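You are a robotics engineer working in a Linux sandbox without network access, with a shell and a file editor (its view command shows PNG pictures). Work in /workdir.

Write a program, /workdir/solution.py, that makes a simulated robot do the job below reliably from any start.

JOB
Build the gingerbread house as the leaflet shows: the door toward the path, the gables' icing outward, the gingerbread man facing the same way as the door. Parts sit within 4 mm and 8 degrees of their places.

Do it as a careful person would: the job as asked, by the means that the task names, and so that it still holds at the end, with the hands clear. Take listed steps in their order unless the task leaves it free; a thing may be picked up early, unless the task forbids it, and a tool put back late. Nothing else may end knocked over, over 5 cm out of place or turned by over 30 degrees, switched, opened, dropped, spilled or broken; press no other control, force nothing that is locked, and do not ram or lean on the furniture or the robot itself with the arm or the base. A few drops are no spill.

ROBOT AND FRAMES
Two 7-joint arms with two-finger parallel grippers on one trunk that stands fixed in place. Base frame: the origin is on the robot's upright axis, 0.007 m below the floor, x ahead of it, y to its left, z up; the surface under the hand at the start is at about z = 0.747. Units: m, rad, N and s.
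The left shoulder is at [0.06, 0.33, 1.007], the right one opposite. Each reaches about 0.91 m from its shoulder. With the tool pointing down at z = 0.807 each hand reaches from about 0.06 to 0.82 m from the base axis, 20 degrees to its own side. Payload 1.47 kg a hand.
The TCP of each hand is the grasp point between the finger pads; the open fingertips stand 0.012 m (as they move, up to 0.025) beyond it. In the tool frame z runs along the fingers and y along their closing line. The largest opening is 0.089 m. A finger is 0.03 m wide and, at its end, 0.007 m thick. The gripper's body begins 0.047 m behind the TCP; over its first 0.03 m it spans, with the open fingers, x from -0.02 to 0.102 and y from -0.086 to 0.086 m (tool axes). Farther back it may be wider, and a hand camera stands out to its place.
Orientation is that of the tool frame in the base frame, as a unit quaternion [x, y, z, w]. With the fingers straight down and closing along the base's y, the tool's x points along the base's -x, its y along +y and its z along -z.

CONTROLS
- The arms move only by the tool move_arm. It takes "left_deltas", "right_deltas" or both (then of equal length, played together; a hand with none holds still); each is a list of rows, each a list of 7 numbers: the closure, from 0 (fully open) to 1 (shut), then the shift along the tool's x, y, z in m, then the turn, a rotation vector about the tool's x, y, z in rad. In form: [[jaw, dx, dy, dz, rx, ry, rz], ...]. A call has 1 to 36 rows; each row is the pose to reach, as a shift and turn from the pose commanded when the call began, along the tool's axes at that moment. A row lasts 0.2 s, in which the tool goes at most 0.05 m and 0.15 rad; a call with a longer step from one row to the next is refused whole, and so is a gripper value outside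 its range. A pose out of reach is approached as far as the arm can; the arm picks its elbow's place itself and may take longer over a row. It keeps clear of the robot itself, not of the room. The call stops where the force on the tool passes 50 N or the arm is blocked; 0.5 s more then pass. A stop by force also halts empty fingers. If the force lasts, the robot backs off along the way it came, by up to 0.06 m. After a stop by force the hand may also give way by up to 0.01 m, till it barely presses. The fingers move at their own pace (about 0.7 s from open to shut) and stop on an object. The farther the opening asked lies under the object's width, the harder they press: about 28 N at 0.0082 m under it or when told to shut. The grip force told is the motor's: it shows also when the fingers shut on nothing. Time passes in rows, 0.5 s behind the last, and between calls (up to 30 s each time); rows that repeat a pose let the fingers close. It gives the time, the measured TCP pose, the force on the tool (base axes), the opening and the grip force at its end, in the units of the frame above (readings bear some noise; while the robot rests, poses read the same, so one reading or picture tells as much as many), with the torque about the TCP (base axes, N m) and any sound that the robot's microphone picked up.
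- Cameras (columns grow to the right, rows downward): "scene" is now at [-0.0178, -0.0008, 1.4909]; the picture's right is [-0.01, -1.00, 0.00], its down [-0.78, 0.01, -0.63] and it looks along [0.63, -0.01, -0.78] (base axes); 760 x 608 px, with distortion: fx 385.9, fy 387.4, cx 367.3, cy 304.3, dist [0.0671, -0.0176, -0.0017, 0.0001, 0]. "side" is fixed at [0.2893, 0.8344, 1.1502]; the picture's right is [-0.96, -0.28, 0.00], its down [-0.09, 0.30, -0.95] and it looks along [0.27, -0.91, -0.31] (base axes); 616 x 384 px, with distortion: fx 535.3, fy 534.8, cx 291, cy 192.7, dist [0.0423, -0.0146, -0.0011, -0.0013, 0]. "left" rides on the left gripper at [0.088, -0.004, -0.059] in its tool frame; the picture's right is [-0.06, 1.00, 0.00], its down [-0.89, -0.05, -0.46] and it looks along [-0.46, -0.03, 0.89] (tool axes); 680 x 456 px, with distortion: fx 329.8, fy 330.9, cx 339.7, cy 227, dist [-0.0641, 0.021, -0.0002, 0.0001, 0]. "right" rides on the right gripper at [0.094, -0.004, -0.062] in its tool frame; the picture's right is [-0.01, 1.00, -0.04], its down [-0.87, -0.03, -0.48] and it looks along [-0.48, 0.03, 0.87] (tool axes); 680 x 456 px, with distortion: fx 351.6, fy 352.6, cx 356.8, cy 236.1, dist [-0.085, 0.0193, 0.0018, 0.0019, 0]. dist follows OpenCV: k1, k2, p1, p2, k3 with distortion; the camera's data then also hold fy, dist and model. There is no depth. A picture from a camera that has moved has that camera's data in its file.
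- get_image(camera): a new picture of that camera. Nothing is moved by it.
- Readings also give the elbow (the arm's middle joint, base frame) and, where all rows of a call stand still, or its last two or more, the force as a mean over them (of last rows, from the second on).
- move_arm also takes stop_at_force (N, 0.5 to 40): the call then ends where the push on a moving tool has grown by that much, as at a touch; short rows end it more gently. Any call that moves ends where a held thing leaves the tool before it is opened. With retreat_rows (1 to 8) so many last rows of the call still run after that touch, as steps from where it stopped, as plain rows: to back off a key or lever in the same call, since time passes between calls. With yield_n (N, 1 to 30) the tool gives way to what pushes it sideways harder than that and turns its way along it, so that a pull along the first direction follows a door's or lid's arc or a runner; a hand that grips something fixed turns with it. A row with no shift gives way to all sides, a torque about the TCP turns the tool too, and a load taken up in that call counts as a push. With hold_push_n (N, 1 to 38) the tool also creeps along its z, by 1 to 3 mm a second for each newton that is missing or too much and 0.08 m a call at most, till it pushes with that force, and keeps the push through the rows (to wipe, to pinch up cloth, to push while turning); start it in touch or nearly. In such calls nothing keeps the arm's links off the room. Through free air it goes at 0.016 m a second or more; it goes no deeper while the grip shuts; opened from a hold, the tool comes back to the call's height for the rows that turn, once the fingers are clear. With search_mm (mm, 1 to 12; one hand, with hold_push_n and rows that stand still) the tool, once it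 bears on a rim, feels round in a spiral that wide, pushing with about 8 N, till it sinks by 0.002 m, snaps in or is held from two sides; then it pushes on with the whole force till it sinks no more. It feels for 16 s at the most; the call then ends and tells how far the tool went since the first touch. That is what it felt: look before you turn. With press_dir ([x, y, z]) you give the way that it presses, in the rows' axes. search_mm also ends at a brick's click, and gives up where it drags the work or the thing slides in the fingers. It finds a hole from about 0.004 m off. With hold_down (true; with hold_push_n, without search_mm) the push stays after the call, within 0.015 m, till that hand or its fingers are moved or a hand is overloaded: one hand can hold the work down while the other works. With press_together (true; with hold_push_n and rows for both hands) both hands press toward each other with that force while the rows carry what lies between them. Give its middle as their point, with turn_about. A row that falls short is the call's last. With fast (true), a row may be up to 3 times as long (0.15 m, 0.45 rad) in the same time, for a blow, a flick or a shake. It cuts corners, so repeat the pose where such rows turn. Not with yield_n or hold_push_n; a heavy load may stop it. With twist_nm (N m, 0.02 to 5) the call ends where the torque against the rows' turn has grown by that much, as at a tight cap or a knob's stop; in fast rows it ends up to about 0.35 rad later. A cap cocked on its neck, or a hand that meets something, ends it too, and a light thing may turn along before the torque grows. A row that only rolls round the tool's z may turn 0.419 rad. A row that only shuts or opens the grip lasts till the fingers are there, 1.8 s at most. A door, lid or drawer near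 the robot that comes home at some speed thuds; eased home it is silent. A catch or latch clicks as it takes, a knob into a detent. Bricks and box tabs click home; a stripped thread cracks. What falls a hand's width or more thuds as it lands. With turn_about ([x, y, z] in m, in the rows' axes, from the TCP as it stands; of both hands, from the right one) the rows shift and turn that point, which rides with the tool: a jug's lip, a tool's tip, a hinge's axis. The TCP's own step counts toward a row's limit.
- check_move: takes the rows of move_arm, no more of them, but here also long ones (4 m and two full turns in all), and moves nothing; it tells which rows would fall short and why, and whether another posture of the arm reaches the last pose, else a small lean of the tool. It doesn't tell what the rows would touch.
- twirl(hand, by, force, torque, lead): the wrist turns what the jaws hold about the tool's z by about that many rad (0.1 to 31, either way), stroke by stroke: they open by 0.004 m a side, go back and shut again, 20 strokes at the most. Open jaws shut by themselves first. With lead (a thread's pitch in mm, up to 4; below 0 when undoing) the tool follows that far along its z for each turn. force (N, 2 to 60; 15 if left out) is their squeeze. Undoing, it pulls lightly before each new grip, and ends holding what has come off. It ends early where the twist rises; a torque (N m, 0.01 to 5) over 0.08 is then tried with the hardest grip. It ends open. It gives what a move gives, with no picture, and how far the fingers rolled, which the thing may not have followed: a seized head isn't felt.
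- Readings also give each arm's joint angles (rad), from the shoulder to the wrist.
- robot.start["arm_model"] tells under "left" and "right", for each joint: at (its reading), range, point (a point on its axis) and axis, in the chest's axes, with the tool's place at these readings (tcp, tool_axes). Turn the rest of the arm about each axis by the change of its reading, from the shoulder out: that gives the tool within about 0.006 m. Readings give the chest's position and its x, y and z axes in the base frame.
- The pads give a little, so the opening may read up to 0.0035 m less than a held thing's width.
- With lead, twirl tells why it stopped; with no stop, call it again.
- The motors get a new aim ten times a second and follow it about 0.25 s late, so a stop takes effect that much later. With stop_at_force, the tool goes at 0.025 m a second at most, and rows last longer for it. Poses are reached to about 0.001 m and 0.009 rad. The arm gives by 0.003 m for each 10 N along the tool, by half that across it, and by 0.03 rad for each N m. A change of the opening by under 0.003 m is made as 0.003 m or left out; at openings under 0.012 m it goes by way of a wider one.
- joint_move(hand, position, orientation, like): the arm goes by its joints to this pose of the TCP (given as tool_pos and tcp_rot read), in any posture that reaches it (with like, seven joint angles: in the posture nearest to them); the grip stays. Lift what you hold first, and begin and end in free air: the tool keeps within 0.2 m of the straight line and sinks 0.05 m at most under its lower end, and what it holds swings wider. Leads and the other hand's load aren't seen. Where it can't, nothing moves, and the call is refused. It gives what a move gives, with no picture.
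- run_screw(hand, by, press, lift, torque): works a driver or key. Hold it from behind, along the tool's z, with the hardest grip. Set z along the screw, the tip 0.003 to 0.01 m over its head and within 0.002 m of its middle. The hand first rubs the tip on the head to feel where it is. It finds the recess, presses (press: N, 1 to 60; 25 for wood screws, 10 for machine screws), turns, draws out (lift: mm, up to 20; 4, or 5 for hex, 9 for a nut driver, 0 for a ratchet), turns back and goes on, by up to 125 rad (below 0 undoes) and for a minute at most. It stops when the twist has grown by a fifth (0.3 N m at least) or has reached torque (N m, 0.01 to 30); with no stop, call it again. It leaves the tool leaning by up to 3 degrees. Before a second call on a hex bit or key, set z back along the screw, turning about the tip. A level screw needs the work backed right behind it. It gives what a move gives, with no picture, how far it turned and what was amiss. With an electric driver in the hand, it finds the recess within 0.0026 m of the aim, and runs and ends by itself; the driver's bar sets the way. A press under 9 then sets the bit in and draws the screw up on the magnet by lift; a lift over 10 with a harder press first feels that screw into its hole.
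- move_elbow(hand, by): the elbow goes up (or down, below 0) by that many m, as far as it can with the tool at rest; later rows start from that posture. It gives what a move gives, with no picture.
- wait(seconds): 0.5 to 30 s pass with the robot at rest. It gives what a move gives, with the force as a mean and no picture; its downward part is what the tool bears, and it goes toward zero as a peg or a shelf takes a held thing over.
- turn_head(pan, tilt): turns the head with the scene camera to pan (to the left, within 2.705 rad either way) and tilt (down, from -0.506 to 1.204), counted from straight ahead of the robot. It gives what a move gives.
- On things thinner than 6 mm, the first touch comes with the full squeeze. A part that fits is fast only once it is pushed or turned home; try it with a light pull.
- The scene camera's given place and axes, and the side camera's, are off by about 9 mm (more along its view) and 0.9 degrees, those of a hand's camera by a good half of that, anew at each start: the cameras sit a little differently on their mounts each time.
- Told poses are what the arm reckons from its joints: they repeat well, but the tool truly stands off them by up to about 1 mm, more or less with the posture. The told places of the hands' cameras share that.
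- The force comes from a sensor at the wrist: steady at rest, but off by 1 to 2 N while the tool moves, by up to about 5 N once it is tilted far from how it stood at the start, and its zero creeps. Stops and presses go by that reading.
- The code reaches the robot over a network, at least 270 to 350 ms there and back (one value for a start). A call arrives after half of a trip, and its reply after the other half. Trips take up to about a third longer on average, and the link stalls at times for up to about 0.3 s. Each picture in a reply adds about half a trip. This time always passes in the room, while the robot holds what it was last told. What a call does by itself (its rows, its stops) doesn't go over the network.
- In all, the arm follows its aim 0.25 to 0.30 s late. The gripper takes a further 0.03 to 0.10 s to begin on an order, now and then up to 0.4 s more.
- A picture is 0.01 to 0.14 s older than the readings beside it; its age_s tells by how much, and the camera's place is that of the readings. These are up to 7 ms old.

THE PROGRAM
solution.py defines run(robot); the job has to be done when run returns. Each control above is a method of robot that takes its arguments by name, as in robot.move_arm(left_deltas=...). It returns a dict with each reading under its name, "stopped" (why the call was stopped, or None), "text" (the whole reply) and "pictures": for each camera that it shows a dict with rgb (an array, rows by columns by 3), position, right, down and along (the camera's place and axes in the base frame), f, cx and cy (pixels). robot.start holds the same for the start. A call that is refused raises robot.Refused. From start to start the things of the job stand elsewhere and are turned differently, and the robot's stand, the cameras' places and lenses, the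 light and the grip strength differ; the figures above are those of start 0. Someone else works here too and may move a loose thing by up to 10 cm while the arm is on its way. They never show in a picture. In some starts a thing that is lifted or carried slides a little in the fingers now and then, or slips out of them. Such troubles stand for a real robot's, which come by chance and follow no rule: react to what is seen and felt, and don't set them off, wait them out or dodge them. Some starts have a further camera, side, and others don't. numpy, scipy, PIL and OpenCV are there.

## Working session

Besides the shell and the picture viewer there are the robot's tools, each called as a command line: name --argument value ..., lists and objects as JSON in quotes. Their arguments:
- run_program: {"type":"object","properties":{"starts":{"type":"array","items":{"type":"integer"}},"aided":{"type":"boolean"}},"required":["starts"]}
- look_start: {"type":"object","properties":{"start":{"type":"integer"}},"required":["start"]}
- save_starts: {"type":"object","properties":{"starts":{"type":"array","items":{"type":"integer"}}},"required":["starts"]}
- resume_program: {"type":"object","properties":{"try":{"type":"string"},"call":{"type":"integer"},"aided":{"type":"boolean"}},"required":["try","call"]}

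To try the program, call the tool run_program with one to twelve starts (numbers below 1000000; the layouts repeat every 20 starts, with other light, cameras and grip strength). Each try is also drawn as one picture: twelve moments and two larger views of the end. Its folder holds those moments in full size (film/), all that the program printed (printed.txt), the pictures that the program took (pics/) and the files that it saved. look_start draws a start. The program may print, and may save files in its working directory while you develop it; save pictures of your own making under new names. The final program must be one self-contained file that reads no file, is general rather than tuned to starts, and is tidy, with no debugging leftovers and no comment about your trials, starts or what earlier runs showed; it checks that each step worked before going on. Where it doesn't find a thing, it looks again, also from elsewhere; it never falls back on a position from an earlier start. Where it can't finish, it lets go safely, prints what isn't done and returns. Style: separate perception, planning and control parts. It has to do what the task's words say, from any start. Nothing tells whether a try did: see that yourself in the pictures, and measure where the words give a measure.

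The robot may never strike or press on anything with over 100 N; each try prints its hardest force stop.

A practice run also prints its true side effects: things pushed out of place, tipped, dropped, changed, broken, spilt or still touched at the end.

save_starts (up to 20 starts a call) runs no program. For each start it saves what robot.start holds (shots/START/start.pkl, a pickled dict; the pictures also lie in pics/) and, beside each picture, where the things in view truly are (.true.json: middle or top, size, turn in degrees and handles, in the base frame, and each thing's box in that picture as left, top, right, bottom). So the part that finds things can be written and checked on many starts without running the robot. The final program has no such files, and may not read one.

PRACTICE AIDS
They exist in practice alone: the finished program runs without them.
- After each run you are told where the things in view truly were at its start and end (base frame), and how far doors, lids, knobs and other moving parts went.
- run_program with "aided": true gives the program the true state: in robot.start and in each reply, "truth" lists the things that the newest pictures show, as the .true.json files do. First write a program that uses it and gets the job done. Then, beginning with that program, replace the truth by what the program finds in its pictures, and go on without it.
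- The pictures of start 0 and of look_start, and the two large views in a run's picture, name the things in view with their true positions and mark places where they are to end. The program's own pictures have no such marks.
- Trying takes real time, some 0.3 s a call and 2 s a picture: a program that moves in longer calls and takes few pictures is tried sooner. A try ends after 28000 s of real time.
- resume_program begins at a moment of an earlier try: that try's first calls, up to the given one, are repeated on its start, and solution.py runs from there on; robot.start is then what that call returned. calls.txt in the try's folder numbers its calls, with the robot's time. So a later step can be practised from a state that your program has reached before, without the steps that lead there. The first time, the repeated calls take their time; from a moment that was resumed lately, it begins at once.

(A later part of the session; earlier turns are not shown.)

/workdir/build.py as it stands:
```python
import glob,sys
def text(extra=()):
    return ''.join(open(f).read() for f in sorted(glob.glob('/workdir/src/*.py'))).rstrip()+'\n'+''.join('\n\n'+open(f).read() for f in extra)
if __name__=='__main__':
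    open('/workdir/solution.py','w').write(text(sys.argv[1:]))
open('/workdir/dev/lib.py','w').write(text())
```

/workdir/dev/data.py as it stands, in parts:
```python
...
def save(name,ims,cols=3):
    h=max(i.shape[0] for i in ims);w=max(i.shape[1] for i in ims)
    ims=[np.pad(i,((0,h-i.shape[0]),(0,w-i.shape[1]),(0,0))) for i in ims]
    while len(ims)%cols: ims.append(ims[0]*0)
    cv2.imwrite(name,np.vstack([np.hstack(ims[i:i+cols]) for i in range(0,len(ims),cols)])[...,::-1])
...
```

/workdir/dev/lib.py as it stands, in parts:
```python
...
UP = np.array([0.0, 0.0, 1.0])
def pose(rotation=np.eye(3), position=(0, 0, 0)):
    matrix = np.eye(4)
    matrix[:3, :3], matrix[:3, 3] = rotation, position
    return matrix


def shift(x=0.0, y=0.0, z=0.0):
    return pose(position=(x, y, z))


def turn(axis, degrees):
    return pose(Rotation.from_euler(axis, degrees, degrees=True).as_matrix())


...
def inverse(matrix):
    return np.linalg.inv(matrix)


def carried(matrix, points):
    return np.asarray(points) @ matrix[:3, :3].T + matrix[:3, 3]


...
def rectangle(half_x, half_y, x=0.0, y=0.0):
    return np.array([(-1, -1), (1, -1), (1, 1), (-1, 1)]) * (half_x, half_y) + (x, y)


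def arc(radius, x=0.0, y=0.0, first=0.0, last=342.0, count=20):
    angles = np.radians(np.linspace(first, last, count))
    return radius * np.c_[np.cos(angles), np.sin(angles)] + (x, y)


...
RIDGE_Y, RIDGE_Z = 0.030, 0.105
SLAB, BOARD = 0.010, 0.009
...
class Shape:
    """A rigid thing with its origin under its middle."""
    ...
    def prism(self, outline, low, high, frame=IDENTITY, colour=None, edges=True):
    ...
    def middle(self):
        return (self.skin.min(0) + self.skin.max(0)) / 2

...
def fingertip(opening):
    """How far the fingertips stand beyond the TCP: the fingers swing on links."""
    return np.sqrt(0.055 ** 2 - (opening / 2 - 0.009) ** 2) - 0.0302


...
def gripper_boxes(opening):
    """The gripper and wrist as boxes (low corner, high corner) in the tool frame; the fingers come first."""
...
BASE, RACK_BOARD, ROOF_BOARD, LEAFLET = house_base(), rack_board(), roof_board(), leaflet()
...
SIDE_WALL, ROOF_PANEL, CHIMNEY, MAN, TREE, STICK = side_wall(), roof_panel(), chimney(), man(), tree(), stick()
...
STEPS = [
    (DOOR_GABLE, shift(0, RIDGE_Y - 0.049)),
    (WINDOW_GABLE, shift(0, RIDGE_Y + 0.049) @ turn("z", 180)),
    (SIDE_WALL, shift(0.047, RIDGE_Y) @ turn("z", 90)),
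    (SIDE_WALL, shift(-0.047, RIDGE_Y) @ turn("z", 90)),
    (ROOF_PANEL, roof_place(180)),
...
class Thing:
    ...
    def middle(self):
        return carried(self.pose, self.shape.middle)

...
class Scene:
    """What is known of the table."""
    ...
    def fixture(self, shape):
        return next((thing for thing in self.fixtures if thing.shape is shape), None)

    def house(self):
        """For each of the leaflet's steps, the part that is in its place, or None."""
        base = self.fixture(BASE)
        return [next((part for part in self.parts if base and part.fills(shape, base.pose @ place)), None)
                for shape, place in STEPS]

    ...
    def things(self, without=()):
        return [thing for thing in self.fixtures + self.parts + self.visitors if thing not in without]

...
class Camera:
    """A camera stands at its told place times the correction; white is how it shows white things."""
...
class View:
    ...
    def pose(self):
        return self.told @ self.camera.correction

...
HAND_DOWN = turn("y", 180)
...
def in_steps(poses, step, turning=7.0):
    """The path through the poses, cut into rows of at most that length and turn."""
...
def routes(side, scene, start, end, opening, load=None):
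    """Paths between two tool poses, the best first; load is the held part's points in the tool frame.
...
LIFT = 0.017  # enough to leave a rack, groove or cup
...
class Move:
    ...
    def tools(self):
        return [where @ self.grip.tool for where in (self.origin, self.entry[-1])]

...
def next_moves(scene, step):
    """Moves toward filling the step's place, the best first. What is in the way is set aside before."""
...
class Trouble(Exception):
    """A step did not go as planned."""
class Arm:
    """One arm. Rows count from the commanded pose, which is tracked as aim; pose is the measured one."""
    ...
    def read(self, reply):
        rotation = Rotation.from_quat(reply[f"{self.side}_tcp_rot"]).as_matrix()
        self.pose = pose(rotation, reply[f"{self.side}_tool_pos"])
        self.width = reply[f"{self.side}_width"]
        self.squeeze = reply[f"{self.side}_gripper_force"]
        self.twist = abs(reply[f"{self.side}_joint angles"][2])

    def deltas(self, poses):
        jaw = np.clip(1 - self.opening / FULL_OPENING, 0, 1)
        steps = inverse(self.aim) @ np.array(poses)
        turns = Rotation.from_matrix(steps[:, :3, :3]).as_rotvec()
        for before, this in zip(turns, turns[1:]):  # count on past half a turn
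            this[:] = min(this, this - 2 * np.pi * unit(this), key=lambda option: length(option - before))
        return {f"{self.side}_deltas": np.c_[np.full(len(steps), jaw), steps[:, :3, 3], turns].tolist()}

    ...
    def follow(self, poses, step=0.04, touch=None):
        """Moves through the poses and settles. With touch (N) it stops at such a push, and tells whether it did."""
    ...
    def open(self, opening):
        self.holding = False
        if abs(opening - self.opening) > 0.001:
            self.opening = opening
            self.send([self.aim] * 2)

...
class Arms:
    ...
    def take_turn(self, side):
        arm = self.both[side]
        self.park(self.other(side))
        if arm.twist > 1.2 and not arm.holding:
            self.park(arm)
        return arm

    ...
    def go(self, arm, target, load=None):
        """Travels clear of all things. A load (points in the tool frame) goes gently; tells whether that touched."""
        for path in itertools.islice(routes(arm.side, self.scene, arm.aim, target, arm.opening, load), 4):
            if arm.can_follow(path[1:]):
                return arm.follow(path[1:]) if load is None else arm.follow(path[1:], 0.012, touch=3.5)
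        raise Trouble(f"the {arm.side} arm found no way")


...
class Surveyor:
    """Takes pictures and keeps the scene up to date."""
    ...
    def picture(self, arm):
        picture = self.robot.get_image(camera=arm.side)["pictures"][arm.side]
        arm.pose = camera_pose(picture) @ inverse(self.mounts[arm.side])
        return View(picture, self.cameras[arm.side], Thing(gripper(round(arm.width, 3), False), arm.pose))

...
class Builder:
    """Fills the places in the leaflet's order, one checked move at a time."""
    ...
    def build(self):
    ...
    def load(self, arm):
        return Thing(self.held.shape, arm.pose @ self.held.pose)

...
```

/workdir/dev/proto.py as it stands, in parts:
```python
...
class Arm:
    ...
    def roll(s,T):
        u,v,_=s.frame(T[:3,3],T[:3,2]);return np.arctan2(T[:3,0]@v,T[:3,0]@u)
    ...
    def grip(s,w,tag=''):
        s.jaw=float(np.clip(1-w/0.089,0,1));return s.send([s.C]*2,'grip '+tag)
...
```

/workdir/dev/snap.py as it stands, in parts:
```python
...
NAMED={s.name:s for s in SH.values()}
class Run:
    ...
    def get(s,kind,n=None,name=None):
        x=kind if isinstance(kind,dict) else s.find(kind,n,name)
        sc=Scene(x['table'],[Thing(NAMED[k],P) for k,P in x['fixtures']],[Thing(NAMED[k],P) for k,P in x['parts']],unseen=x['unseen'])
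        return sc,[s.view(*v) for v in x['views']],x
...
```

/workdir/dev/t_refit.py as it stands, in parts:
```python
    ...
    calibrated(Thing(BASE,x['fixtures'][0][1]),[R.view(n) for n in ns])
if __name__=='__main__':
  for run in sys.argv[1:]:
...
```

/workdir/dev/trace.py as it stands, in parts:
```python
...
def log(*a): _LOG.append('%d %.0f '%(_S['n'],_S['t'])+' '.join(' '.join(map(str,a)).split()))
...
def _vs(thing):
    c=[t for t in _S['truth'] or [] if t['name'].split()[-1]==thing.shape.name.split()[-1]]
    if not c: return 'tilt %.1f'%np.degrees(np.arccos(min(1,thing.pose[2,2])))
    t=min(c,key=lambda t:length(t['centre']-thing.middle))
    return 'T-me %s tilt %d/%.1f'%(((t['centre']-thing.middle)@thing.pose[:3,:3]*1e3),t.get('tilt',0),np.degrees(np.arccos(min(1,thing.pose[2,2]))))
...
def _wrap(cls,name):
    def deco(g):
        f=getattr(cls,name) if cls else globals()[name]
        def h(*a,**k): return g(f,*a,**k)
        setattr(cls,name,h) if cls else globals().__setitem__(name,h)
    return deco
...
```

View /tmp/a.png

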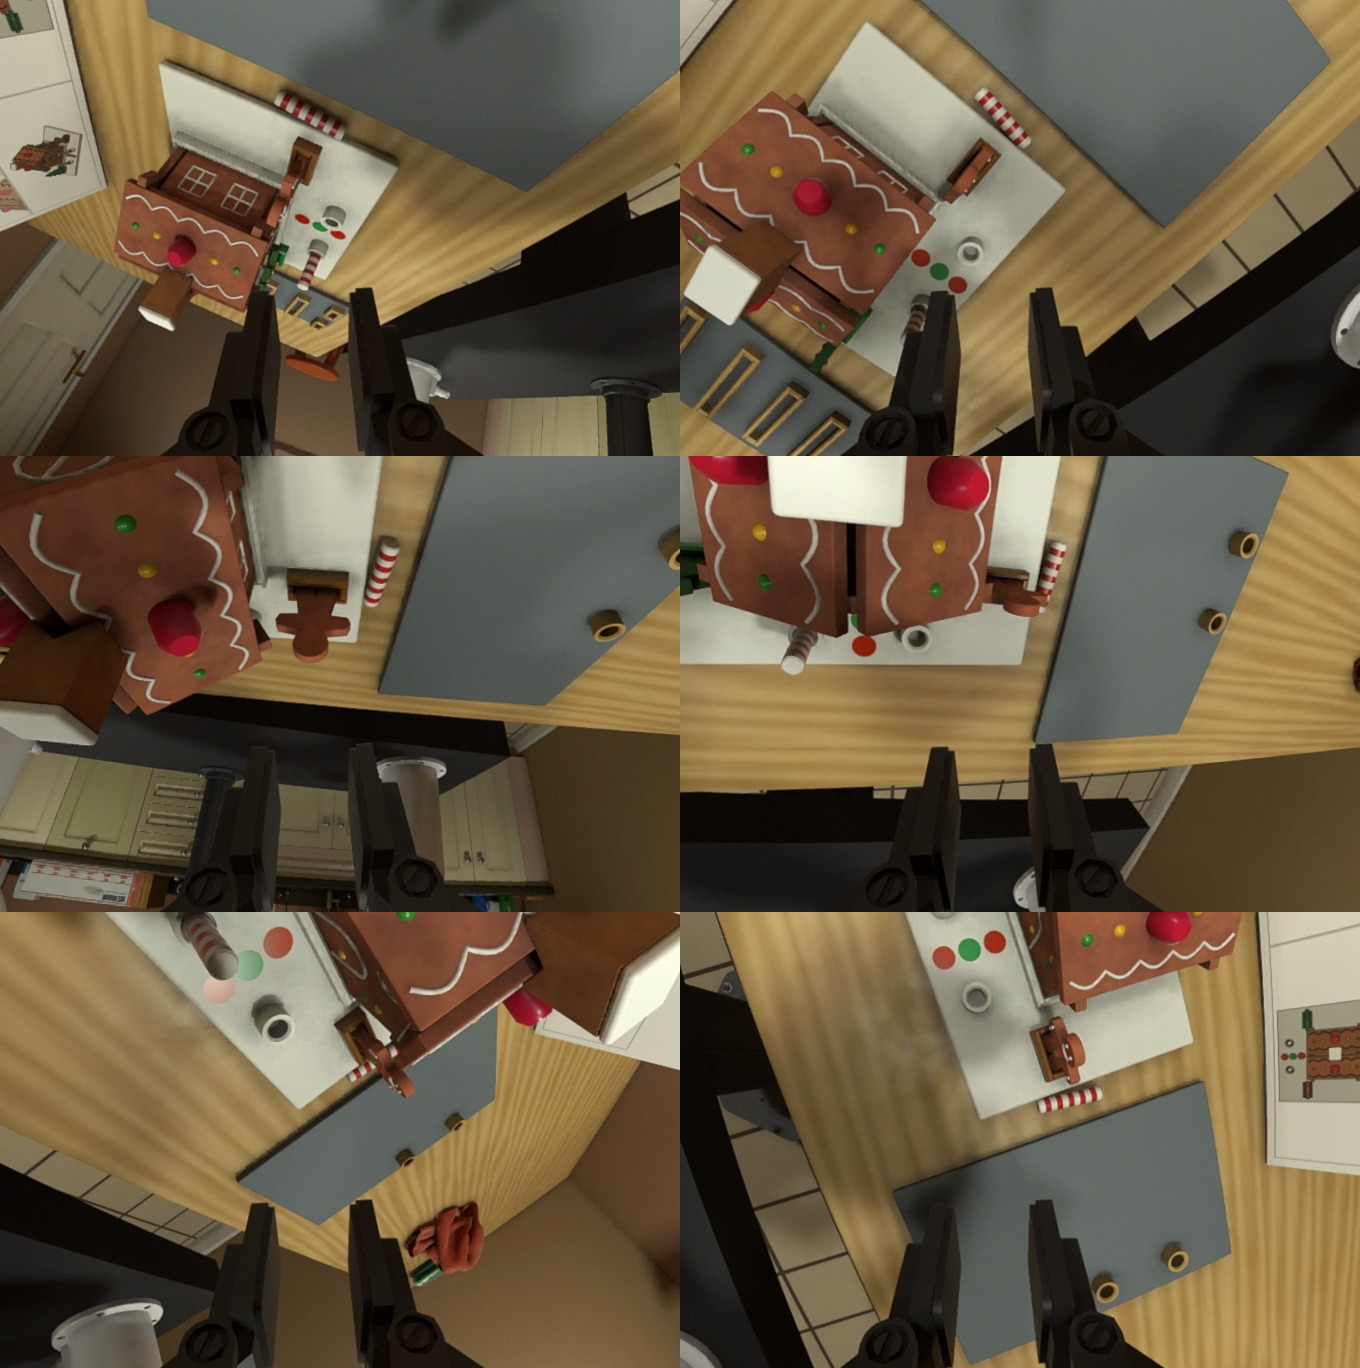

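```bash
cd /workdir && for s in 6 4 2 0 9; do echo "--- $s"; grep -E 'TROUBLE| scan |END|!!|TOUCHED|REGRIP|NO MOVE|veto| lower ' runs/027_start$s/log.txt | sed 's/ q\[.*//' | cut -c1-150; done
```

```text
--- 6
65 119 scan [ 412.1 -371.3 757.7] 8 lost []
92 164 scan [443.9 146.8 757.7] 8 lost []
114 235 lower -0.2 err [ 0.2 0.7 -0.1][ 0.2 -0.3 0.2]
146 309 lower -1.1 err [ 0.6 -0.5 -1.1][ 0.2 -0. 0.1]
186 405 lower 0.5 err [0.2 0.4 0.5][ 0. 0. -0.1]
203 442 TROUBLE it is not where it was
231 488 scan [434. 145.3 748.7] 8 lost []
255 538 TROUBLE it met something on its way in
272 584 lower -0.7 err [ 0.2 -0.5 -0.7][ 0.1 0. -0.1]
302 632 scan [655. 120. 748.7] 8 lost []
331 693 lower -0.5 err [ 0.1 -0.3 -0.5][-0. 0. 0.]
362 771 lower -1.0 err [ 1.3 -0.3 -0.3][-0.1 0.3 0.1]
385 823 lower -1.0 err [ 1. 0.3 -0.4][ 0.2 0.1 -0.1]
410 882 lower 0.3 err [0.4 0.2 0.3][ 0. -0.2 0.1]
442 953 lower 10.3 err [ 0.4 0.6 10.3][0.1 0.2 0.1]
447 960 lower 10.5 err [-0. -0.2 10.5][ 0.1 0.1 -0. ]
452 968 lower 10.3 err [ 0.4 0.4 10.3][ 0. -0. 0.1]
457 978 lower 0.6 err [-0.2 0.2 0.6][-0.1 -0.3 -0.1]
495 1060 lower -0.3 err [ 0.5 0.6 -0.3][ 0. 0.1 -0.3]
529 1153 lower -0.6 err [ 0.6 0.2 -0.6][ 0. 0. -0.1]
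560 1230 lower -0.2 err [-0.1 0.2 -0.2][-0.3 -0.2 0.2]
594 1281 scan [ 506.7 -100.4 748.7] 8 lost []
597 1298 END real 1538 waiting 1341 pics 162
--- 4
65 121 scan [ 551.3 -316.9 755.4] 8 lost []
92 163 scan [543.6 204. 755.3] 8 lost []
107 228 !! stopped in row 28 (left hand): the held thing left the tool; the commanded pose is now the measured one []
107 228 TROUBLE the part slipped out of the fingers
135 270 scan [602.2 -1.8 746.3] 8 lost []
139 289 plan left door gable w80 pen1.0 cost 12.0 tilt 19>90 from [614.2 61. 766.9] REGRIP [ 468.5 -152.3 794.2] 16s
160 338 lower -0.5 err [-0.5 -0.1 -0.3][ 0.2 0.2 -0. ]
193 408 lower -0.4 err [-0.5 0.5 -0.3][-0.1 0.1 0.1]
208 438 TROUBLE it is not where it was
235 475 scan [655.6 182.3 746.3] 8 lost ['window gable']
259 545 lower -0.5 err [-0. -0.9 -0.5][-0.2 -0. 0.2]
285 613 veto right row 4: the arm would meet the other arm
295 636 lower 0.2 err [0.2 0.2 0.2][ 0.1 0. -0.1]
332 713 lower -0.8 err [-0.3 -0.6 -0.8][-0.2 0.2 0.1]
363 793 lower -1.0 err [ 1. -0.3 -0.5][ 0.1 -0. -0.1]
387 856 lower -0.4 err [1. 0.8 0.3][ 0.2 0.1 -0.1]
398 879 TROUBLE it is not where it was
424 919 scan [ 428.8 -450.7 746.3] 8 lost []
442 971 lower 0.2 err [-0.3 -0.2 0.3][-0.3 0. -0.3]
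446 975 veto right row 5: the arm is stretched
447 975 veto right row 12: joint 1, 6 at its end
448 975 veto right row 5: the arm is stretched
449 975 veto right row 6: the arm is stretched
449 975 TROUBLE the right arm found no way
450 975 veto right row 5: the arm is stretched
451 975 veto right row 12: joint 1, 6 at its end
452 975 veto right row 5: the arm is stretched
453 975 veto right row 6: the arm is stretched
453 975 TROUBLE the right arm found no way
454 975 veto right row 6: the arm is stretched
455 975 veto right row 12: joint 1, 6 at its end
456 975 veto right row 6: the arm is stretched
457 975 veto right row 7: the arm is stretched
457 975 TROUBLE the right arm found no way
458 975 veto right row 5: the arm is stretched
459 975 veto right row 12: joint 1, 6 at its end
460 975 veto right row 5: the arm is stretched
461 975 veto right row 7: the arm is stretched
461 975 TROUBLE the right arm found no way
462 975 veto right row 6: the arm is stretched
463 975 veto right row 11: joint 1, 6 at its end
464 975 veto right row 6: the arm is stretched
465 975 veto right row 7: the arm is stretched
465 975 TROUBLE the right arm found no way
466 975 veto right row 7: the arm is stretched
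467 975 veto right row 12: joint 1, 6 at its end
468 975 veto right row 7: the arm is stretched
469 975 veto right row 8: joint 7 at its end
469 975 TROUBLE the right arm found no way
470 975 veto right row 7: the arm is stretched
471 975 veto right row 10: joint 6, 7 at its end
472 975 veto right row 10: joint 6, 7 at its end
473 975 veto right row 12: joint 6, 7 at its end
474 975 veto right row 13: joint 6, 7 at its end
474 975 TROUBLE the right arm found no way
482 1002 TROUBLE it is not where it was
509 1042 scan [442.1 277.5 746.3] 8 lost []
539 1124 lower -1.4 err [-0.6 0.4 -1.4][-0.1 -0.3 -0.3]
577 1207 lower -0.3 err [ 0.1 0.1 -0.3][0. 0.2 0.3]
612 1296 lower -0.4 err [ 0.6 0. -0.4][-0.1 -0.1 -0.2]
643 1371 lower 0.5 err [0.4 0.4 0.5][ 0. -0.2 -0.1]
678 1426 scan [638.8 -65.8 746.3] 8 lost []
699 1477 lower 0.4 err [-0.6 -0.6 0.4][-0.2 0.2 -0. ]
729 1519 scan [639.3 -65.2 746.3] 8 lost []
732 1531 END real 1734 waiting 1498 pics 182
--- 2
66 124 scan [ 564.5 -214.8 755.3] 8 lost []
93 167 scan [588.6 281.5 755.4] 8 lost []
116 247 lower -0.3 err [ 0.1 0.7 -0.3][-0.1 0.1 0.1]
126 261 plan left window gable w8 pen0.0 cost 7.6 tilt 0>0 from [693.5 277.8 808.1] REGRIP [475. 120. 746.3] 4s
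146 313 lower 0.2 err [-0.1 0. 0.2][0.2 0.1 0.1]
179 389 lower 9.3 err [ 0.2 -0.2 9.2][-0.2 0.1 -0. ]
184 399 lower 0.1 err [ 0.3 -0.2 0.1][ 0. 0.1 -0.2]
224 502 lower -0.4 err [-0.1 -0.7 -0.4][-0.3 0.1 0.1]
260 578 lower -0.1 err [ 1.3 -0.1 -0.1][ 0.1 -0.3 0.1]
287 652 lower 0.9 err [-0.8 -0.2 0.7][-0.1 0.1 -0.2]
318 726 lower -2.1 err [ 1.5 0.3 -1.4][ 0.1 0.2 -0.2]
354 786 scan [669.4 3.6 746.3] 8 lost []
376 848 lower 2.7 err [-1.8 0.9 2.7][ 0.5 0.5 -0.1]
403 903 lower 2.2 err [-1. 0.1 2.2][-0.2 0.1 -0.1]
434 944 scan [676.7 41.3 746.3] 8 lost []
461 1012 lower 12.6 err [ 0.2 0.2 12.6][ 0.2 -0.2 -0. ]
466 1020 lower 12.0 err [-0.6 -0.2 12. ][-0.2 0.1 0.1]
471 1028 lower 12.7 err [ 0.2 0.4 12.7][-0.2 -0.1 0.1]
476 1035 lower 12.7 err [-0.6 0.1 12.8][-0.1 -0.1 0.1]
481 1044 lower 1.9 err [-0.4 0.3 1.9][-0.1 0. 0.3]
514 1112 lower -1.6 err [-0.2 0.5 -1.6][-0. 0. -0.2]
549 1211 lower -0.5 err [-0.1 0.5 -0.6][0.3 0.1 0.1]
580 1282 lower 10.8 err [ 0.3 -0.1 10.8][-0.1 -0.1 0.2]
585 1292 lower -0.3 err [ 0.1 0. -0.3][-0.1 -0.2 0.2]
622 1351 scan [660.5 42.6 746.3] 8 lost []
624 1361 END real 1612 waiting 1388 pics 169
--- 0
69 124 scan [ 556.5 -239.6 756.3] 8 lost []
96 166 scan [581.9 281. 756.3] 8 lost []
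118 234 lower -0.1 err [-0.2 -0.1 -0.1][ 0.2 -0.2 0.1]
149 300 lower -0.2 err [-0.1 0.7 -0.2][ 0.5 -0.1 -0.3]
184 371 lower -0.4 err [-0.3 0.4 -0.4][-0.1 0. -0.1]
221 459 lower 0.6 err [ 0.3 -0.4 0.6][-0. 0. 0.1]
252 531 lower -1.1 err [ 1.4 0.4 -0.3][-0. 0.1 0. ]
282 610 lower -0.3 err [ 0.3 -0.8 -0.2][-0.2 -0.2 0.1]
309 685 lower 0.2 err [ 1.6 -0.4 0.2][-0.3 -0.5 -0.1]
344 756 lower 1.5 err [ 0.1 -0. 1.5][-0.2 -0.1 -0. ]
382 854 lower 0.1 err [ 0.1 -0.4 0.1][ 0.1 0. -0. ]
413 931 lower -0.1 err [ 0. 0.2 -0.1][0.2 0.2 0.1]
444 1006 lower -0.9 err [-0.2 -0.1 -0.9][-0.4 0.1 -0.1]
479 1060 scan [584.2 29.4 747.3] 8 lost []
482 1074 END real 1259 waiting 1094 pics 128
--- 9
65 119 scan [ 488.7 -287. 739.7] 8 lost []
93 168 scan [419.4 224.8 739.7] 8 lost []
115 240 lower -0.3 err [-0.3 0.2 -0.3][-0.2 0.3 0.1]
147 309 lower -0.6 err [ 0.2 -0.4 -0.6][-0.1 0.1 0.3]
183 392 lower 0.1 err [ 0.4 -0.5 0.1][-0.2 -0. 0.2]
219 465 lower -0.3 err [ 0. 0.6 -0.3][ 0.1 -0.2 0.1]
250 542 lower -1.0 err [-1.8 0.8 0. ][ 0.1 0.1 -0. ]
275 595 lower -0.1 err [ 0. 0.6 -0.1][-0.1 0.1 -0.1]
305 636 scan [544.8 -51.9 730.7] 8 lost []
325 698 lower 1.0 err [0.9 0.6 1. ][ 0. -0.1 -0.2]
357 767 lower -0.8 err [ 0.4 -0.1 -0.8][-0.3 0. 0.2]
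396 850 lower -0.1 err [-0.2 0.3 -0.1][ 0.1 -0.2 0.2]
432 941 lower -0.3 err [-0.1 0.3 -0.3][ 0.2 0.1 -0.2]
463 1012 lower 11.7 err [ 0. 0.2 11.7][-0.1 -0.2 -0.1]
468 1019 lower 11.4 err [-0.2 0. 11.4][-0. -0.2 -0.1]
473 1028 lower -0.3 err [ 0.1 0.4 -0.2][-0. -0.2 -0.1]
507 1079 scan [531.1 -13.6 730.7] 8 lost []
510 1096 END real 1334 waiting 1134 pics 139
```

```bash
cd /workdir && sed -n 1,60p dev/data.py | cut -c1-220; python3 -c "import mujoco" ; python3 -c "import numba"; which gcc g++ cc clang; cat dev/ed.py
```

```text
import pickle,glob,sys,json
sys.path.insert(0,'/workdir/dev')
import numpy as np,cv2
RUN={n:(f'016_start{n}' if n in(2,4,7) else f'017_start{n}' if n<12 else f'018_start{n}') for n in range(20)}
def load(n):
    d=pickle.load(open(f'/workdir/runs/{RUN[n]}/shots.pkl','rb'))
    for s in d['shots']: s['pic']['rgb']=cv2.imdecode(s['pic']['rgb'],1)
    d['start']=pickle.load(open(f'/workdir/shots/{n}/start.pkl','rb'))
    return d
from lib import *
SH={'house base':BASE,'gingerbread board':RACK_BOARD,'roof board':ROOF_BOARD,'gingerbread leaflet':LEAFLET,'door gable':DOOR_GABLE,'window gable':WINDOW_GABLE,'side wall':SIDE_WALL,'roof panel':ROOF_PANEL,'gingerbread ch
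def thing_of(t):
    sh=SH[t['name']];z=t['foot_top_z'][0]+{BASE:SLAB,RACK_BOARD:BOARD,ROOF_BOARD:BOARD}.get(sh,0)
    th=Thing(sh,shift(*t['centre'][:2],z)@turn('z',t['yaw']));th.t=t
    return th
def truths(lists):
    out={}
    for l in lists:
        for t in l or []:
            if t['name'] in SH: out[(t['name'],round(t['centre'][0],2),round(t['centre'][1],2))]=t
    return [thing_of(t) for t in out.values()]
def get(n):
    d=load(n);cams={k:Camera() for k in('left','right','scene')};V={}
    for s in d['shots']:
        hand=Thing(gripper(round(s["width"],3),False),s['tool']) if s['tool'] is not None else None
        v=View(s['pic'],cams[s['cam']],hand);v.cam=s['cam'];V.setdefault(s['tag'],[]).append(v)
    T=truths([s['truth'] for s in d['shots']]+[json.load(open(f))['things'] for f in glob.glob(f'/workdir/shots/{n}/pics/*.true.json')])
    return V,cams,T
def draw(view,things,others=(),k=2,col=(0,255,0),im=None):
    if im is None: im=cv2.resize(view.rgb,None,fx=k,fy=k,interpolation=cv2.INTER_CUBIC)
    for th in things:
        idx,w=shown_edges(th,view,[o for o in list(things)+list(others) if o is not th])
        for u in view.project(carried(th.pose,th.shape.edges[idx,0])):
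            cv2.circle(im,tuple(np.round(((u+.5)*k-.5)*16).astype(int)),12,col,-1,cv2.LINE_AA,4)
    return im
def save(name,ims,cols=3):
    h=max(i.shape[0] for i in ims);w=max(i.shape[1] for i in ims)
    ims=[np.pad(i,((0,h-i.shape[0]),(0,w-i.shape[1]),(0,0))) for i in ims]
    while len(ims)%cols: ims.append(ims[0]*0)
    cv2.imwrite(name,np.vstack([np.hstack(ims[i:i+cols]) for i in range(0,len(ims),cols)])[...,::-1])
def crop(im,view,p,k,hw,hh):
    u=(view.project(p)*k).astype(int);P=np.pad(im,((2000,2000),(2000,2000),(0,0)))
    u=np.clip(u,-500,3000)
    return P[2000+u[1]-hh:2000+u[1]+hh,2000+u[0]-hw:2000+u[0]+hw].copy()
np.set_printoptions(precision=2,suppress=True,linewidth=200)
def getc(n):
    V,cams,T=get(n);B,c=pickle.load(open('/workdir/dev/cal.pkl','rb'))[n]
    for k in c: cams[k].correction=c[k]
    for t in T:
        if t.shape is BASE: t.pose=B
    return V,cams,T
def one(T,sh): return next((t for t in T if t.shape is sh),None)
def sub(f,*pairs):
    f='/workdir/'+f;s=open(f).read()
    for a,b in zip(pairs[::2],pairs[1::2]):
        assert s.count(a)==1,(f,s.count(a),a[:70])
        s=s.replace(a,b)
    open(f,'w').write(s)
def between(f,start,end,new):
    f='/workdir/'+f;s=open(f).read();assert s.count(start)==1,(s.count(start),start)
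    i=s.index(start);j=s.index(end,i+1) if end else len(s)
    open(f,'w').write(s[:i]+new+s[j:])Traceback (most recent call last):
  File "<string>", line 1, in <module>
    import numba
ModuleNotFoundError: No module named 'numba'
which: no gcc in (/usr/local/sbin:/usr/local/bin:/usr/sbin:/usr/bin:/sbin:/bin)
which: no g++ in (/usr/local/sbin:/usr/local/bin:/usr/sbin:/usr/bin:/sbin:/bin)
which: no cc in (/usr/local/sbin:/usr/local/bin:/usr/sbin:/usr/bin:/sbin:/bin)
which: no clang in (/usr/local/sbin:/usr/local/bin:/usr/sbin:/usr/bin:/sbin:/bin)
```

```bash
cd /workdir && python3 -c "import mujoco; print(mujoco.__version__)"; cat > dev/drops.py <<'E'
"""Offline: drops parts along recorded carries, with my own shape models, and saves the resting poses."""
from snap import *
import mujoco
from scipy.spatial import HalfspaceIntersection
from scipy.optimize import linprog
def verts(planes):
    A,b=planes[:,:3],planes[:,3]
    r=linprog([0,0,0,-1],np.c_[A,np.ones(len(A))],b,bounds=[(None,None)]*3+[(0,None)])
    if r.x[3]<1e-4: return None
    return HalfspaceIntersection(np.c_[A,-b],r.x[:3]).intersections
def real_base():
    s=Shape('b');s.prism(rectangle(.125,.1),-SLAB,0);s.prism(rectangle(.0411,.0433,0,RIDGE_Y),0,.0106)
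    for k in(-1,1):
        s.prism(rectangle(.0026,.059,k*.0544,RIDGE_Y),0,.012);s.prism(rectangle(.057,.0025,0,RIDGE_Y+k*.0566),0,.012)
        ring(s,.0208,.0106,k*.092,-.03);s.prism(arc(.0104,k*.036,-.072),0,.0128)
    return s
def ring(s,hx,hy,x,y):
    for k in(-1,1): s.prism(rectangle(hx,.0026,x,y+k*(hy-.0026)),0,.01);s.prism(rectangle(.0024,hy,x+k*(hx-.0024),y),0,.01)
def real_rack():
    s=Shape('r');s.prism(rectangle(.075,.135),-BOARD,0)
    for half,x,y in ((0.0206,-0.042,-0.115),(0.0206,0.042,-0.115),(0.051,0,-0.062),(0.051,0,-0.008),(0.0575,0,0.050),(0.0575,0,0.115)): ring(s,half,.0104,x,y)
    return s
@cache
def pieces(shape):
    if shape is STICK: return None
    s={BASE:real_base,RACK_BOARD:real_rack}.get(shape,lambda:shape)()
    return [v for v in map(verts,s.solids) if v is not None]
def fmt(a): return ' '.join('%.6f'%x for x in np.ravel(a))
def quat(P): return np.roll(Rotation.from_matrix(P[:3,:3]).as_quat(),1)
def model(scene,shape):
    meshes={};body=''
    def geoms(sh):
        if sh is STICK: return '<geom type="cylinder" size=".006 .0275" pos="0 0 .0275" condim="6"/>'
        g=''
        for k,v in enumerate(pieces(sh)):
            n='%s%d'%(sh.name.replace(' ',''),k);meshes[n]=v;g+='<geom type="mesh" mesh="%s"/>'%n
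        return g
    for t in scene.things(): body+='<body pos="%s" quat="%s">%s</body>'%(fmt(t.pose[:3,3]),fmt(quat(t.pose)),geoms(t.shape))
    body+='<body><freejoint/>%s</body>'%geoms(shape)
    return mujoco.MjModel.from_xml_string('<mujoco><option timestep=".001" cone="elliptic"><flag multiccd="enable"/></option><default><geom friction=".5 .003 .0003" solref=".004 1"/></default><asset>%s</asset><worldbody><geom type="plane" size="2 2 .1" pos="0 0 %f"/>%s</worldbody></mujoco>'%(''.join('<mesh name="%s" vertex="%s"/>'%(n,fmt(v)) for n,v in meshes.items()),scene.table,body))
def fall(m,P,rng):
    d=mujoco.MjData(m);d.qpos[:3]=P[:3,3];d.qpos[3:]=quat(P);d.qvel[:]=np.r_[rng.normal(0,.03,3),rng.normal(0,1.5,3)]
    mujoco.mj_step(m,d,1500)
    return pose(Rotation.from_quat(np.roll(d.qpos[3:],-1)).as_matrix(),d.qpos[:3].copy())
def pack(sc): return dict(table=sc.table,fixtures=[(t.shape.name,t.pose) for t in sc.fixtures],parts=[(t.shape.name,t.pose) for t in sc.parts])
def unpack(x): return Scene(x['table'],[Thing(NAMED[k],P) for k,P in x['fixtures']],[Thing(NAMED[k],P) for k,P in x['parts']],unseen=0.0)
if __name__=='__main__':
    rng=np.random.default_rng(int(sys.argv[1]));out=[]
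    for name in sys.argv[2:]:
        snaps=pickle.load(open(f'/workdir/runs/{name}/rec.pkl','rb'))['snaps'];seen=set()
        for x in snaps:
            if x['kind']!='plan' or x['step'] in seen: continue
            seen.add(x['step']);sc=unpack(x);mv=next(next_moves(sc,x['step']));sc.parts.remove(mv.part)
            a,b=shift(z=LIFT)@mv.tools[0],shift(z=.02)@mv.entry[0]@mv.grip.tool
            path=next(routes(mv.side,sc,a,b,mv.grip.width,carried(inverse(mv.grip.tool),mv.part.shape.skin)))
            rows=in_steps(path,.005);m=model(sc,mv.part.shape)
            for k in rng.integers(0,len(rows),4):
                P=fall(m,rows[k]@inverse(mv.grip.tool),rng)
                out.append(dict(pack(replace(sc,parts=sc.parts+[Thing(mv.part.shape,P)])),step=x['step'],run=name,at=k/len(rows)))
        print(name,len(out),flush=True)
    pickle.dump(out,open(f'/workdir/dev/drops{sys.argv[1]}.pkl','wb'))
E
cd dev; time (OMP_NUM_THREADS=1 python3 drops.py 0 027_start3 027_start9 027_start6 & OMP_NUM_THREADS=1 python3 drops.py 1 027_start0 027_start2 027_start4; wait)
```

```text
3.10.0
027_start0 44
027_start3 44
027_start2 88
027_start9 88
027_start4 132
027_start6 132
real	2m42.671s
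user	5m8.579s
sys	0m0.295s
```

```bash
cd /workdir && cat > dev/t_drops.py <<'E'
from drops import *
import time
D=pickle.load(open(f'/workdir/dev/drops{sys.argv[1]}.pkl','rb'));only=list(map(int,sys.argv[2:]));res={}
for i,x in enumerate(D):
    if only and i not in only: continue
    sc=unpack(x);p=sc.parts[-1];up=p.pose[2,:3].copy();h=(p.middle[2]-sc.table)*1e3;loc=carried(inverse(sc.fixture(BASE).pose),p.middle)*1e3;chain=[];t=time.time()
    while len(chain)<7 and sc.house()[x['step']] is None:
        m=next(next_moves(sc,sc.house().index(None)),None)
        if m is None: chain.append('NONE');break
        chain.append('%s%.0f:%.0f'%(m.side[0],m.grip.width*1e3,m.cost));m.part.pose=m.entry[-1]
    res[i]=chain
    print(sys.argv[1],i,p.shape.name.split()[-1],'at %.1f'%x['at'],'up',up.round(1),'h %.0f'%h,loc[:2].round(),*chain,'%.0fs'%(time.time()-t),flush=True)
E
cd dev; (OMP_NUM_THREADS=1 python3 t_drops.py 0 > /tmp/d0.txt 2>&1 & OMP_NUM_THREADS=1 python3 t_drops.py 1 > /tmp/d1.txt 2>&1; wait); wc -l /tmp/d?.txt
```

```text
Still running in the background as job /tmp/bash_jobs.1000/9116a539ec16 (pid 3290).
```

```bash
cat /tmp/d0.txt /tmp/d1.txt | awk '{n[$3]++; if($0~/NONE/) f[$3]++} END{for(k in n) print k,f[k]+0,n[k]}'; cat /tmp/d0.txt /tmp/d1.txt | grep NONE | tr -s ' ' | sort -k3,3 | cut -c1-90
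```

```text
gable 7 48
chimney 0 24
panel 1 48
tree 9 24
wall 5 48
stick 0 48
man 6 24
0 2 gable at 0.5 up [-0. -1. -0.1] h 10 [-117. 136.] NONE 2s
0 92 gable at 0.6 up [-0. 1. -0.] h 14 [-128. 64.] NONE 3s
1 0 gable at 0.5 up [0.1 1. 0. ] h 9 [ 89. -164.] NONE 4s
1 48 gable at 0.2 up [-0. -0.9 0.3] h 30 [-198. -61.] NONE 2s
1 51 gable at 0.1 up [-0. 1. -0.2] h 14 [-242. 57.] NONE 2s
1 88 gable at 0.5 up [-0. -0.9 0.4] h 25 [-111. -16.] NONE 3s
1 95 gable at 0.6 up [ 0. 1. -0.] h 14 [-116. 123.] NONE 4s
0 116 man at 0.7 up [ 0. -1. 0.] h 4 [ -43. -133.] NONE 3s
0 31 man at 0.4 up [ 0.4 -0.9 0.2] h 15 [-222. -166.] NONE 2s
0 73 man at 0.3 up [-0.7 0.7 0.1] h 18 [-125. -201.] NONE 3s
1 116 man at 0.2 up [ 0.3 -0.9 -0.2] h 12 [-208. -223.] NONE 3s
1 118 man at 0.6 up [0. 1. 0.] h 4 [ 37. -126.] NONE 3s
1 75 man at 0.9 up [ 0.1 -1. 0.2] h 25 [ 68. -36.] NONE 3s
1 20 panel at 0.9 up [ 0.5 0. -0.8] h 15 [146. 35.] NONE 4s
0 122 tree at 0.5 up [ 0. -1. -0.] h 4 [ -85. -123.] NONE 4s
0 79 tree at 1.0 up [-0. 1. -0.] h 24 [-101. -16.] NONE 3s
1 121 tree at 0.7 up [ 0. -1. -0.] h 4 [-158. -58.] NONE 4s
1 122 tree at 0.2 up [ 0.5 -0.8 -0.2] h 13 [-226. -231.] NONE 4s
1 123 tree at 0.8 up [ 0. -1. -0.] h 4 [-155. -49.] NONE 4s
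1 35 tree at 0.5 up [-0.9 0. -0.4] h 19 [-31. 171.] NONE 4s
1 76 tree at 1.0 up [ 0. -1. 0.] h 24 [-99. -20.] NONE 3s
1 77 tree at 0.7 up [-0. -1. 0.] h 14 [-92. -82.] NONE 3s
1 78 tree at 0.8 up [ 0. -1. 0.] h 24 [-107. -24.] NONE 3s
0 102 wall at 1.0 up [-0.1 1. 0.2] h 23 [-73. 44.] NONE 5s
0 13 wall at 0.8 up [0. 1. 0.3] h 14 [-165. 26.] NONE 3s
0 56 wall at 0.8 up [0.1 1. 0.1] h 14 [-161. 2.] NONE 4s
1 12 wall at 0.5 up [ 0.3 -0.9 -0. ] h 18 [ -27. -108.] NONE 5s
1 15 wall at 0.7 up [0.2 1. 0.2] h 26 [ 19. -73.] NONE 5s
```

```bash
cd /workdir && cat > dev/v_drops.py <<'E'
from drops import *
def top(sc,p,tools=(),size=260,k=1000):
    im=np.full((size,size,3),(90,70,40),np.uint8);c=p.middle;items=[]
    for t in sc.things():
        if t.shape is LEAFLET: continue
        for v in pieces(t.shape) or [t.shape.skin]:
            w=carried(t.pose,v);items.append((w[:,2].max()+(0.02 if t is p else 0),w,t))
    for z,w,t in sorted(items,key=lambda x:x[0]):
        g=int(np.clip(60+(z-sc.table)*4500,0,255));col=(255,150,0) if t is p else (200,60,60) if t in sc.parts else (g,g,g)
        cv2.fillConvexPoly(im,cv2.convexHull((((w-c)[:,:2]*(1,-1)*k+size/2)*16).astype(np.int32)),col,cv2.LINE_AA,4)
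    for T,o in tools:
        for lo,hi in gripper_boxes(o)[:2]:
            w=carried(T,np.array(list(itertools.product(*zip(lo,hi)))))
            cv2.polylines(im,[cv2.convexHull((((w-c)[:,:2]*(1,-1)*k+size/2)*16).astype(np.int32))],True,(0,255,255),1,cv2.LINE_AA,4)
    return im
if __name__=='__main__':
    ims=[];D={}
    for a in sys.argv[1:]:
        f,i=a.split(':');D.setdefault(f,pickle.load(open(f'/workdir/dev/drops{f}.pkl','rb')));sc=unpack(D[f][int(i)]);im=top(sc,sc.parts[-1],size=200)
        cv2.putText(im,a+' %.0f'%np.degrees(np.arccos(abs(sc.parts[-1].pose[2,1]))),(2,12),0,.45,(0,255,0),1,cv2.LINE_AA);ims.append(im)
    save('/tmp/a.png',ims,7)
E
cd dev; python3 v_drops.py $(cat /tmp/d0.txt /tmp/d1.txt | grep NONE | sort -k3,3 | awk '{print $1":"$2}')
```

```text
(no output)
```

View /tmp/a.png

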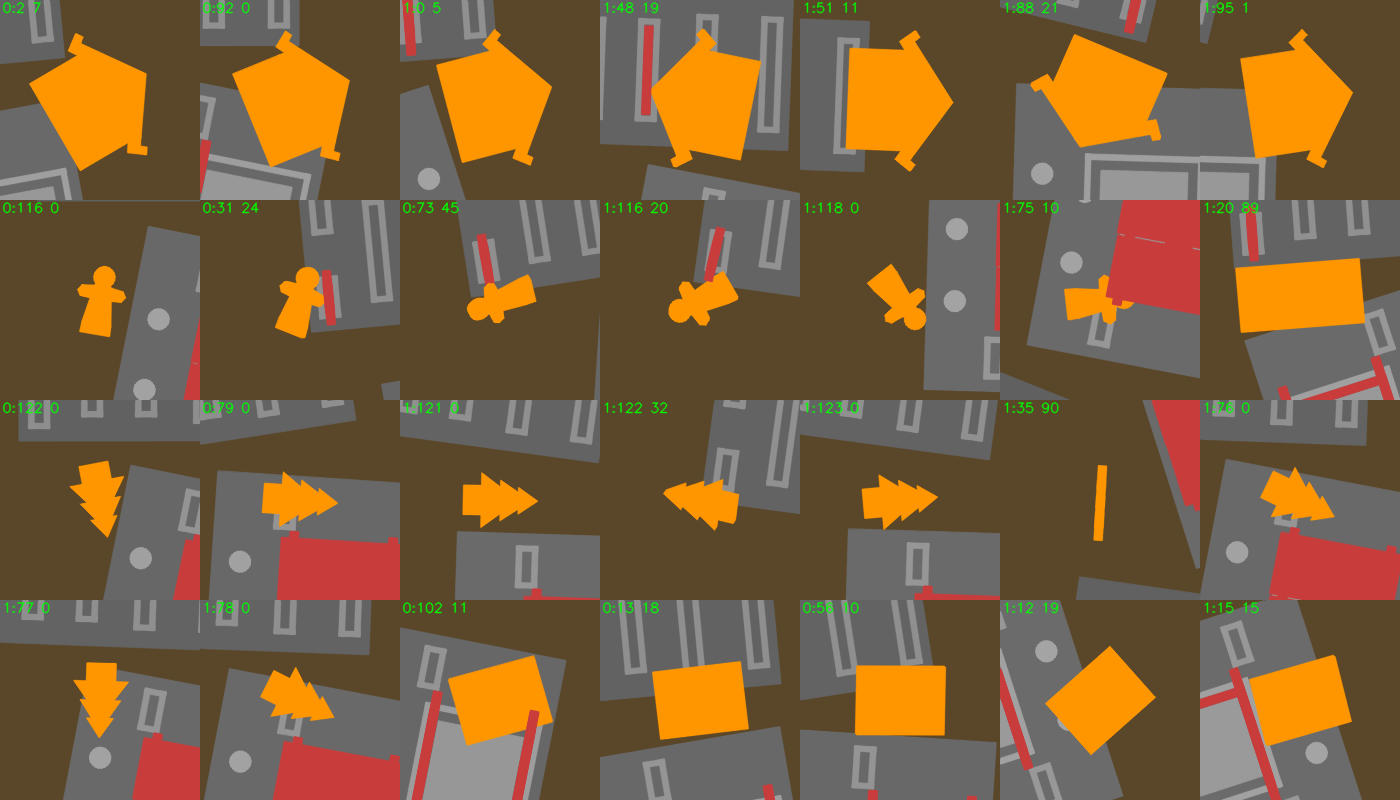

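```bash
cd /workdir && cat > dev/resume.py <<'E'
"""python3 dev/resume.py RUN N [extras]: builds a dev solution that starts from the plan snapshot at call N."""
import sys,pickle,base64,zlib,subprocess
run,n=sys.argv[1],int(sys.argv[2]);r=pickle.load(open(f'/workdir/runs/{run}/rec.pkl','rb'))
x=next(s for s in r['snaps'] if s['kind']=='plan' and s['n']==n)
call=max(c[0] for c in r['rec'] if c[0]<=n and c[1] in('move_arm','joint_move'))
L=lambda a:None if a is None else a.tolist()
state=dict(table=float(x['table']),fixtures=[(k,L(P)) for k,P in x['fixtures']],parts=[(k,L(P)) for k,P in x['parts']],cams={k:(L(a),L(b)) for k,(a,b) in r['cams'].items()},mounts={k:L(v) for k,v in r['mounts'].items()})
open('/tmp/state_extra.py','w').write('_STATE=%r\n'%state+'''
_N={s.name:s for s in (BASE,RACK_BOARD,ROOF_BOARD,LEAFLET,*(s for s,_ in STEPS))}
def _init(s,robot,scene,arms):
    s.robot,s.scene,s.arms=robot,scene,arms
    s.cameras={k:Camera(np.array(a),None if b is None else np.float32(b)) for k,(a,b) in _STATE['cams'].items()};s.mounts={k:np.array(v) for k,v in _STATE['mounts'].items()}
    scene.table,scene.unseen=_STATE['table'],0.0
    scene.fixtures=[Thing(_N[k],np.array(P)) for k,P in _STATE['fixtures']];scene.parts=[Thing(_N[k],np.array(P)) for k,P in _STATE['parts']]
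    for a in arms.both.values(): a.opening=round(a.width,3)
Surveyor.__init__=_init;Surveyor.find_fixtures=lambda s:None;Arm.unwind=lambda s:None
@_wrap(Surveyor,'search')
def _(f,s,near=None):
    if near is not None: f(s,near)
''')
subprocess.run(['python3','/workdir/build.py','/workdir/dev/trace.py','/tmp/state_extra.py',*sys.argv[3:]])
calls=[c for c in r['rec'] if c[0]<=call]
print('my call',call,'of kind',calls[-1][1],'time',calls[-1][3]['time'])
E
cat > /tmp/drag_test.py <<'E'
def _adv(s,step):
    part=s.scene.parts[-1];arm=s.arms.take_turn('left');arm.open(0.02)
    top=part.middle+UP*0.004
    tool=pose(position=top+UP*fingertip(.02))@turn('z',0)@HAND_DOWN
    s.arms.go(arm,shift(z=.05)@tool);s.surveyor.picture(arm);log(_vs(part))
    for d,F in (((0,.03,0),3),((0,.02,0),2),((-.03,0,0),4)):
        arm.follow([shift(z=-.08)@arm.aim],.003,touch=2.5);log('touch',arm.pose[:3,3]*1e3)
        rep=arm.robot.move_arm(**arm.deltas(in_steps([arm.aim,shift(*d)@arm.aim],.003)),hold_push_n=F)
        arm.read(rep);arm.aim=arm.pose;log(rep['text'][:700]);log('end',arm.pose[:3,3]*1e3)
        arm.follow([shift(z=.04)@arm.aim],.01);s.surveyor.picture(arm)
        log([(t['name'],np.array(t['centre'])*1e3,t['yaw'],t.get('tilt')) for t in _S['truth'] if t['name'] in('door gable','house base','gingerbread board')])
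    raise Trouble('test over')
Builder.advance=_adv
E
python3 dev/resume.py 027_start4 135 /tmp/drag_test.py; head -3 runs/027_start4/calls.txt; grep -nE '^ *13[2-6]\b' runs/027_start4/calls.txt | cut -c1-100; tail -1 runs/027_start4/calls.txt | cut -c1-100
```

```text
my call 134 of kind move_arm time 269.7
1 2.5 s move_arm
2 2.9 s check_move
3 6.1 s move_arm
132:132 265.9 s get_image
133:133 266.4 s check_move
134:134 269.7 s move_arm
135:135 270.0 s get_image
136:136 280.5 s check_move
732 1531.0 s joint_move
```

resume_program --try "027_start4" --call 134 --aided true

```text
start 4: the program ran to its end; ended at 318 s after 20 calls; force stops 0; side effects: none; picture: runs/028_start4/film.png
truly, at the start (base frame, m): house base middle [0.626, -0.065, 0.759], turned -92.0 degrees; door gable middle [0.593, 0.198, 0.808], turned 76.0 degrees; window gable middle [0.656, 0.182, 0.808], turned 77.0 degrees; side wall middle [0.484, 0.224, 0.79], turned 76.0 degrees; roof panel middle [0.469, -0.283, 0.769], turned -93.0 degrees; side wall middle [0.537, 0.211, 0.79], turned 75.0 degrees; roof panel middle [0.617, -0.286, 0.769], turned 83.0 degrees; gingerbread chimney middle [0.43, -0.452, 0.76], turned -162.0 degrees; gingerbread tree middle [0.423, 0.196, 0.793], turned 76.0 degrees; gingerbread man middle [0.443, 0.278, 0.79], turned 76.0 degrees; peppermint stick middle [0.525, -0.392, 0.783], turned 140.0 degrees; peppermint stick middle [0.616, -0.37, 0.783], turned 82.0 degrees; roof board middle [0.553, -0.323, 0.758], turned -93.0 degrees; gingerbread board middle [0.545, 0.209, 0.757], turned -104.0 degrees
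truly, at the end (base frame, m): house base middle [0.626, -0.065, 0.759], turned -92.0 degrees; door gable middle [0.587, 0.066, 0.766], turned 161.0 degrees; window gable middle [0.656, 0.182, 0.808], turned 77.0 degrees; side wall middle [0.484, 0.224, 0.79], turned 76.0 degrees; roof panel middle [0.469, -0.283, 0.769], turned -93.0 degrees; side wall middle [0.537, 0.211, 0.79], turned 75.0 degrees; roof panel middle [0.617, -0.286, 0.769], turned 83.0 degrees; gingerbread chimney middle [0.43, -0.452, 0.76], turned -162.0 degrees; gingerbread tree middle [0.423, 0.196, 0.793], turned 76.0 degrees; gingerbread man middle [0.443, 0.278, 0.79], turned 76.0 degrees; peppermint stick middle [0.525, -0.392, 0.783], turned 140.0 degrees; peppermint stick middle [0.616, -0.37, 0.783], turned 82.0 degrees; roof board middle [0.553, -0.323, 0.758], turned -93.0 degrees
Stopped: test over.
Not in place: door gable, window gable, side wall, side wall, roof panel, roof panel, chimney, gingerbread man, tree, peppermint stick, peppermint stick
```

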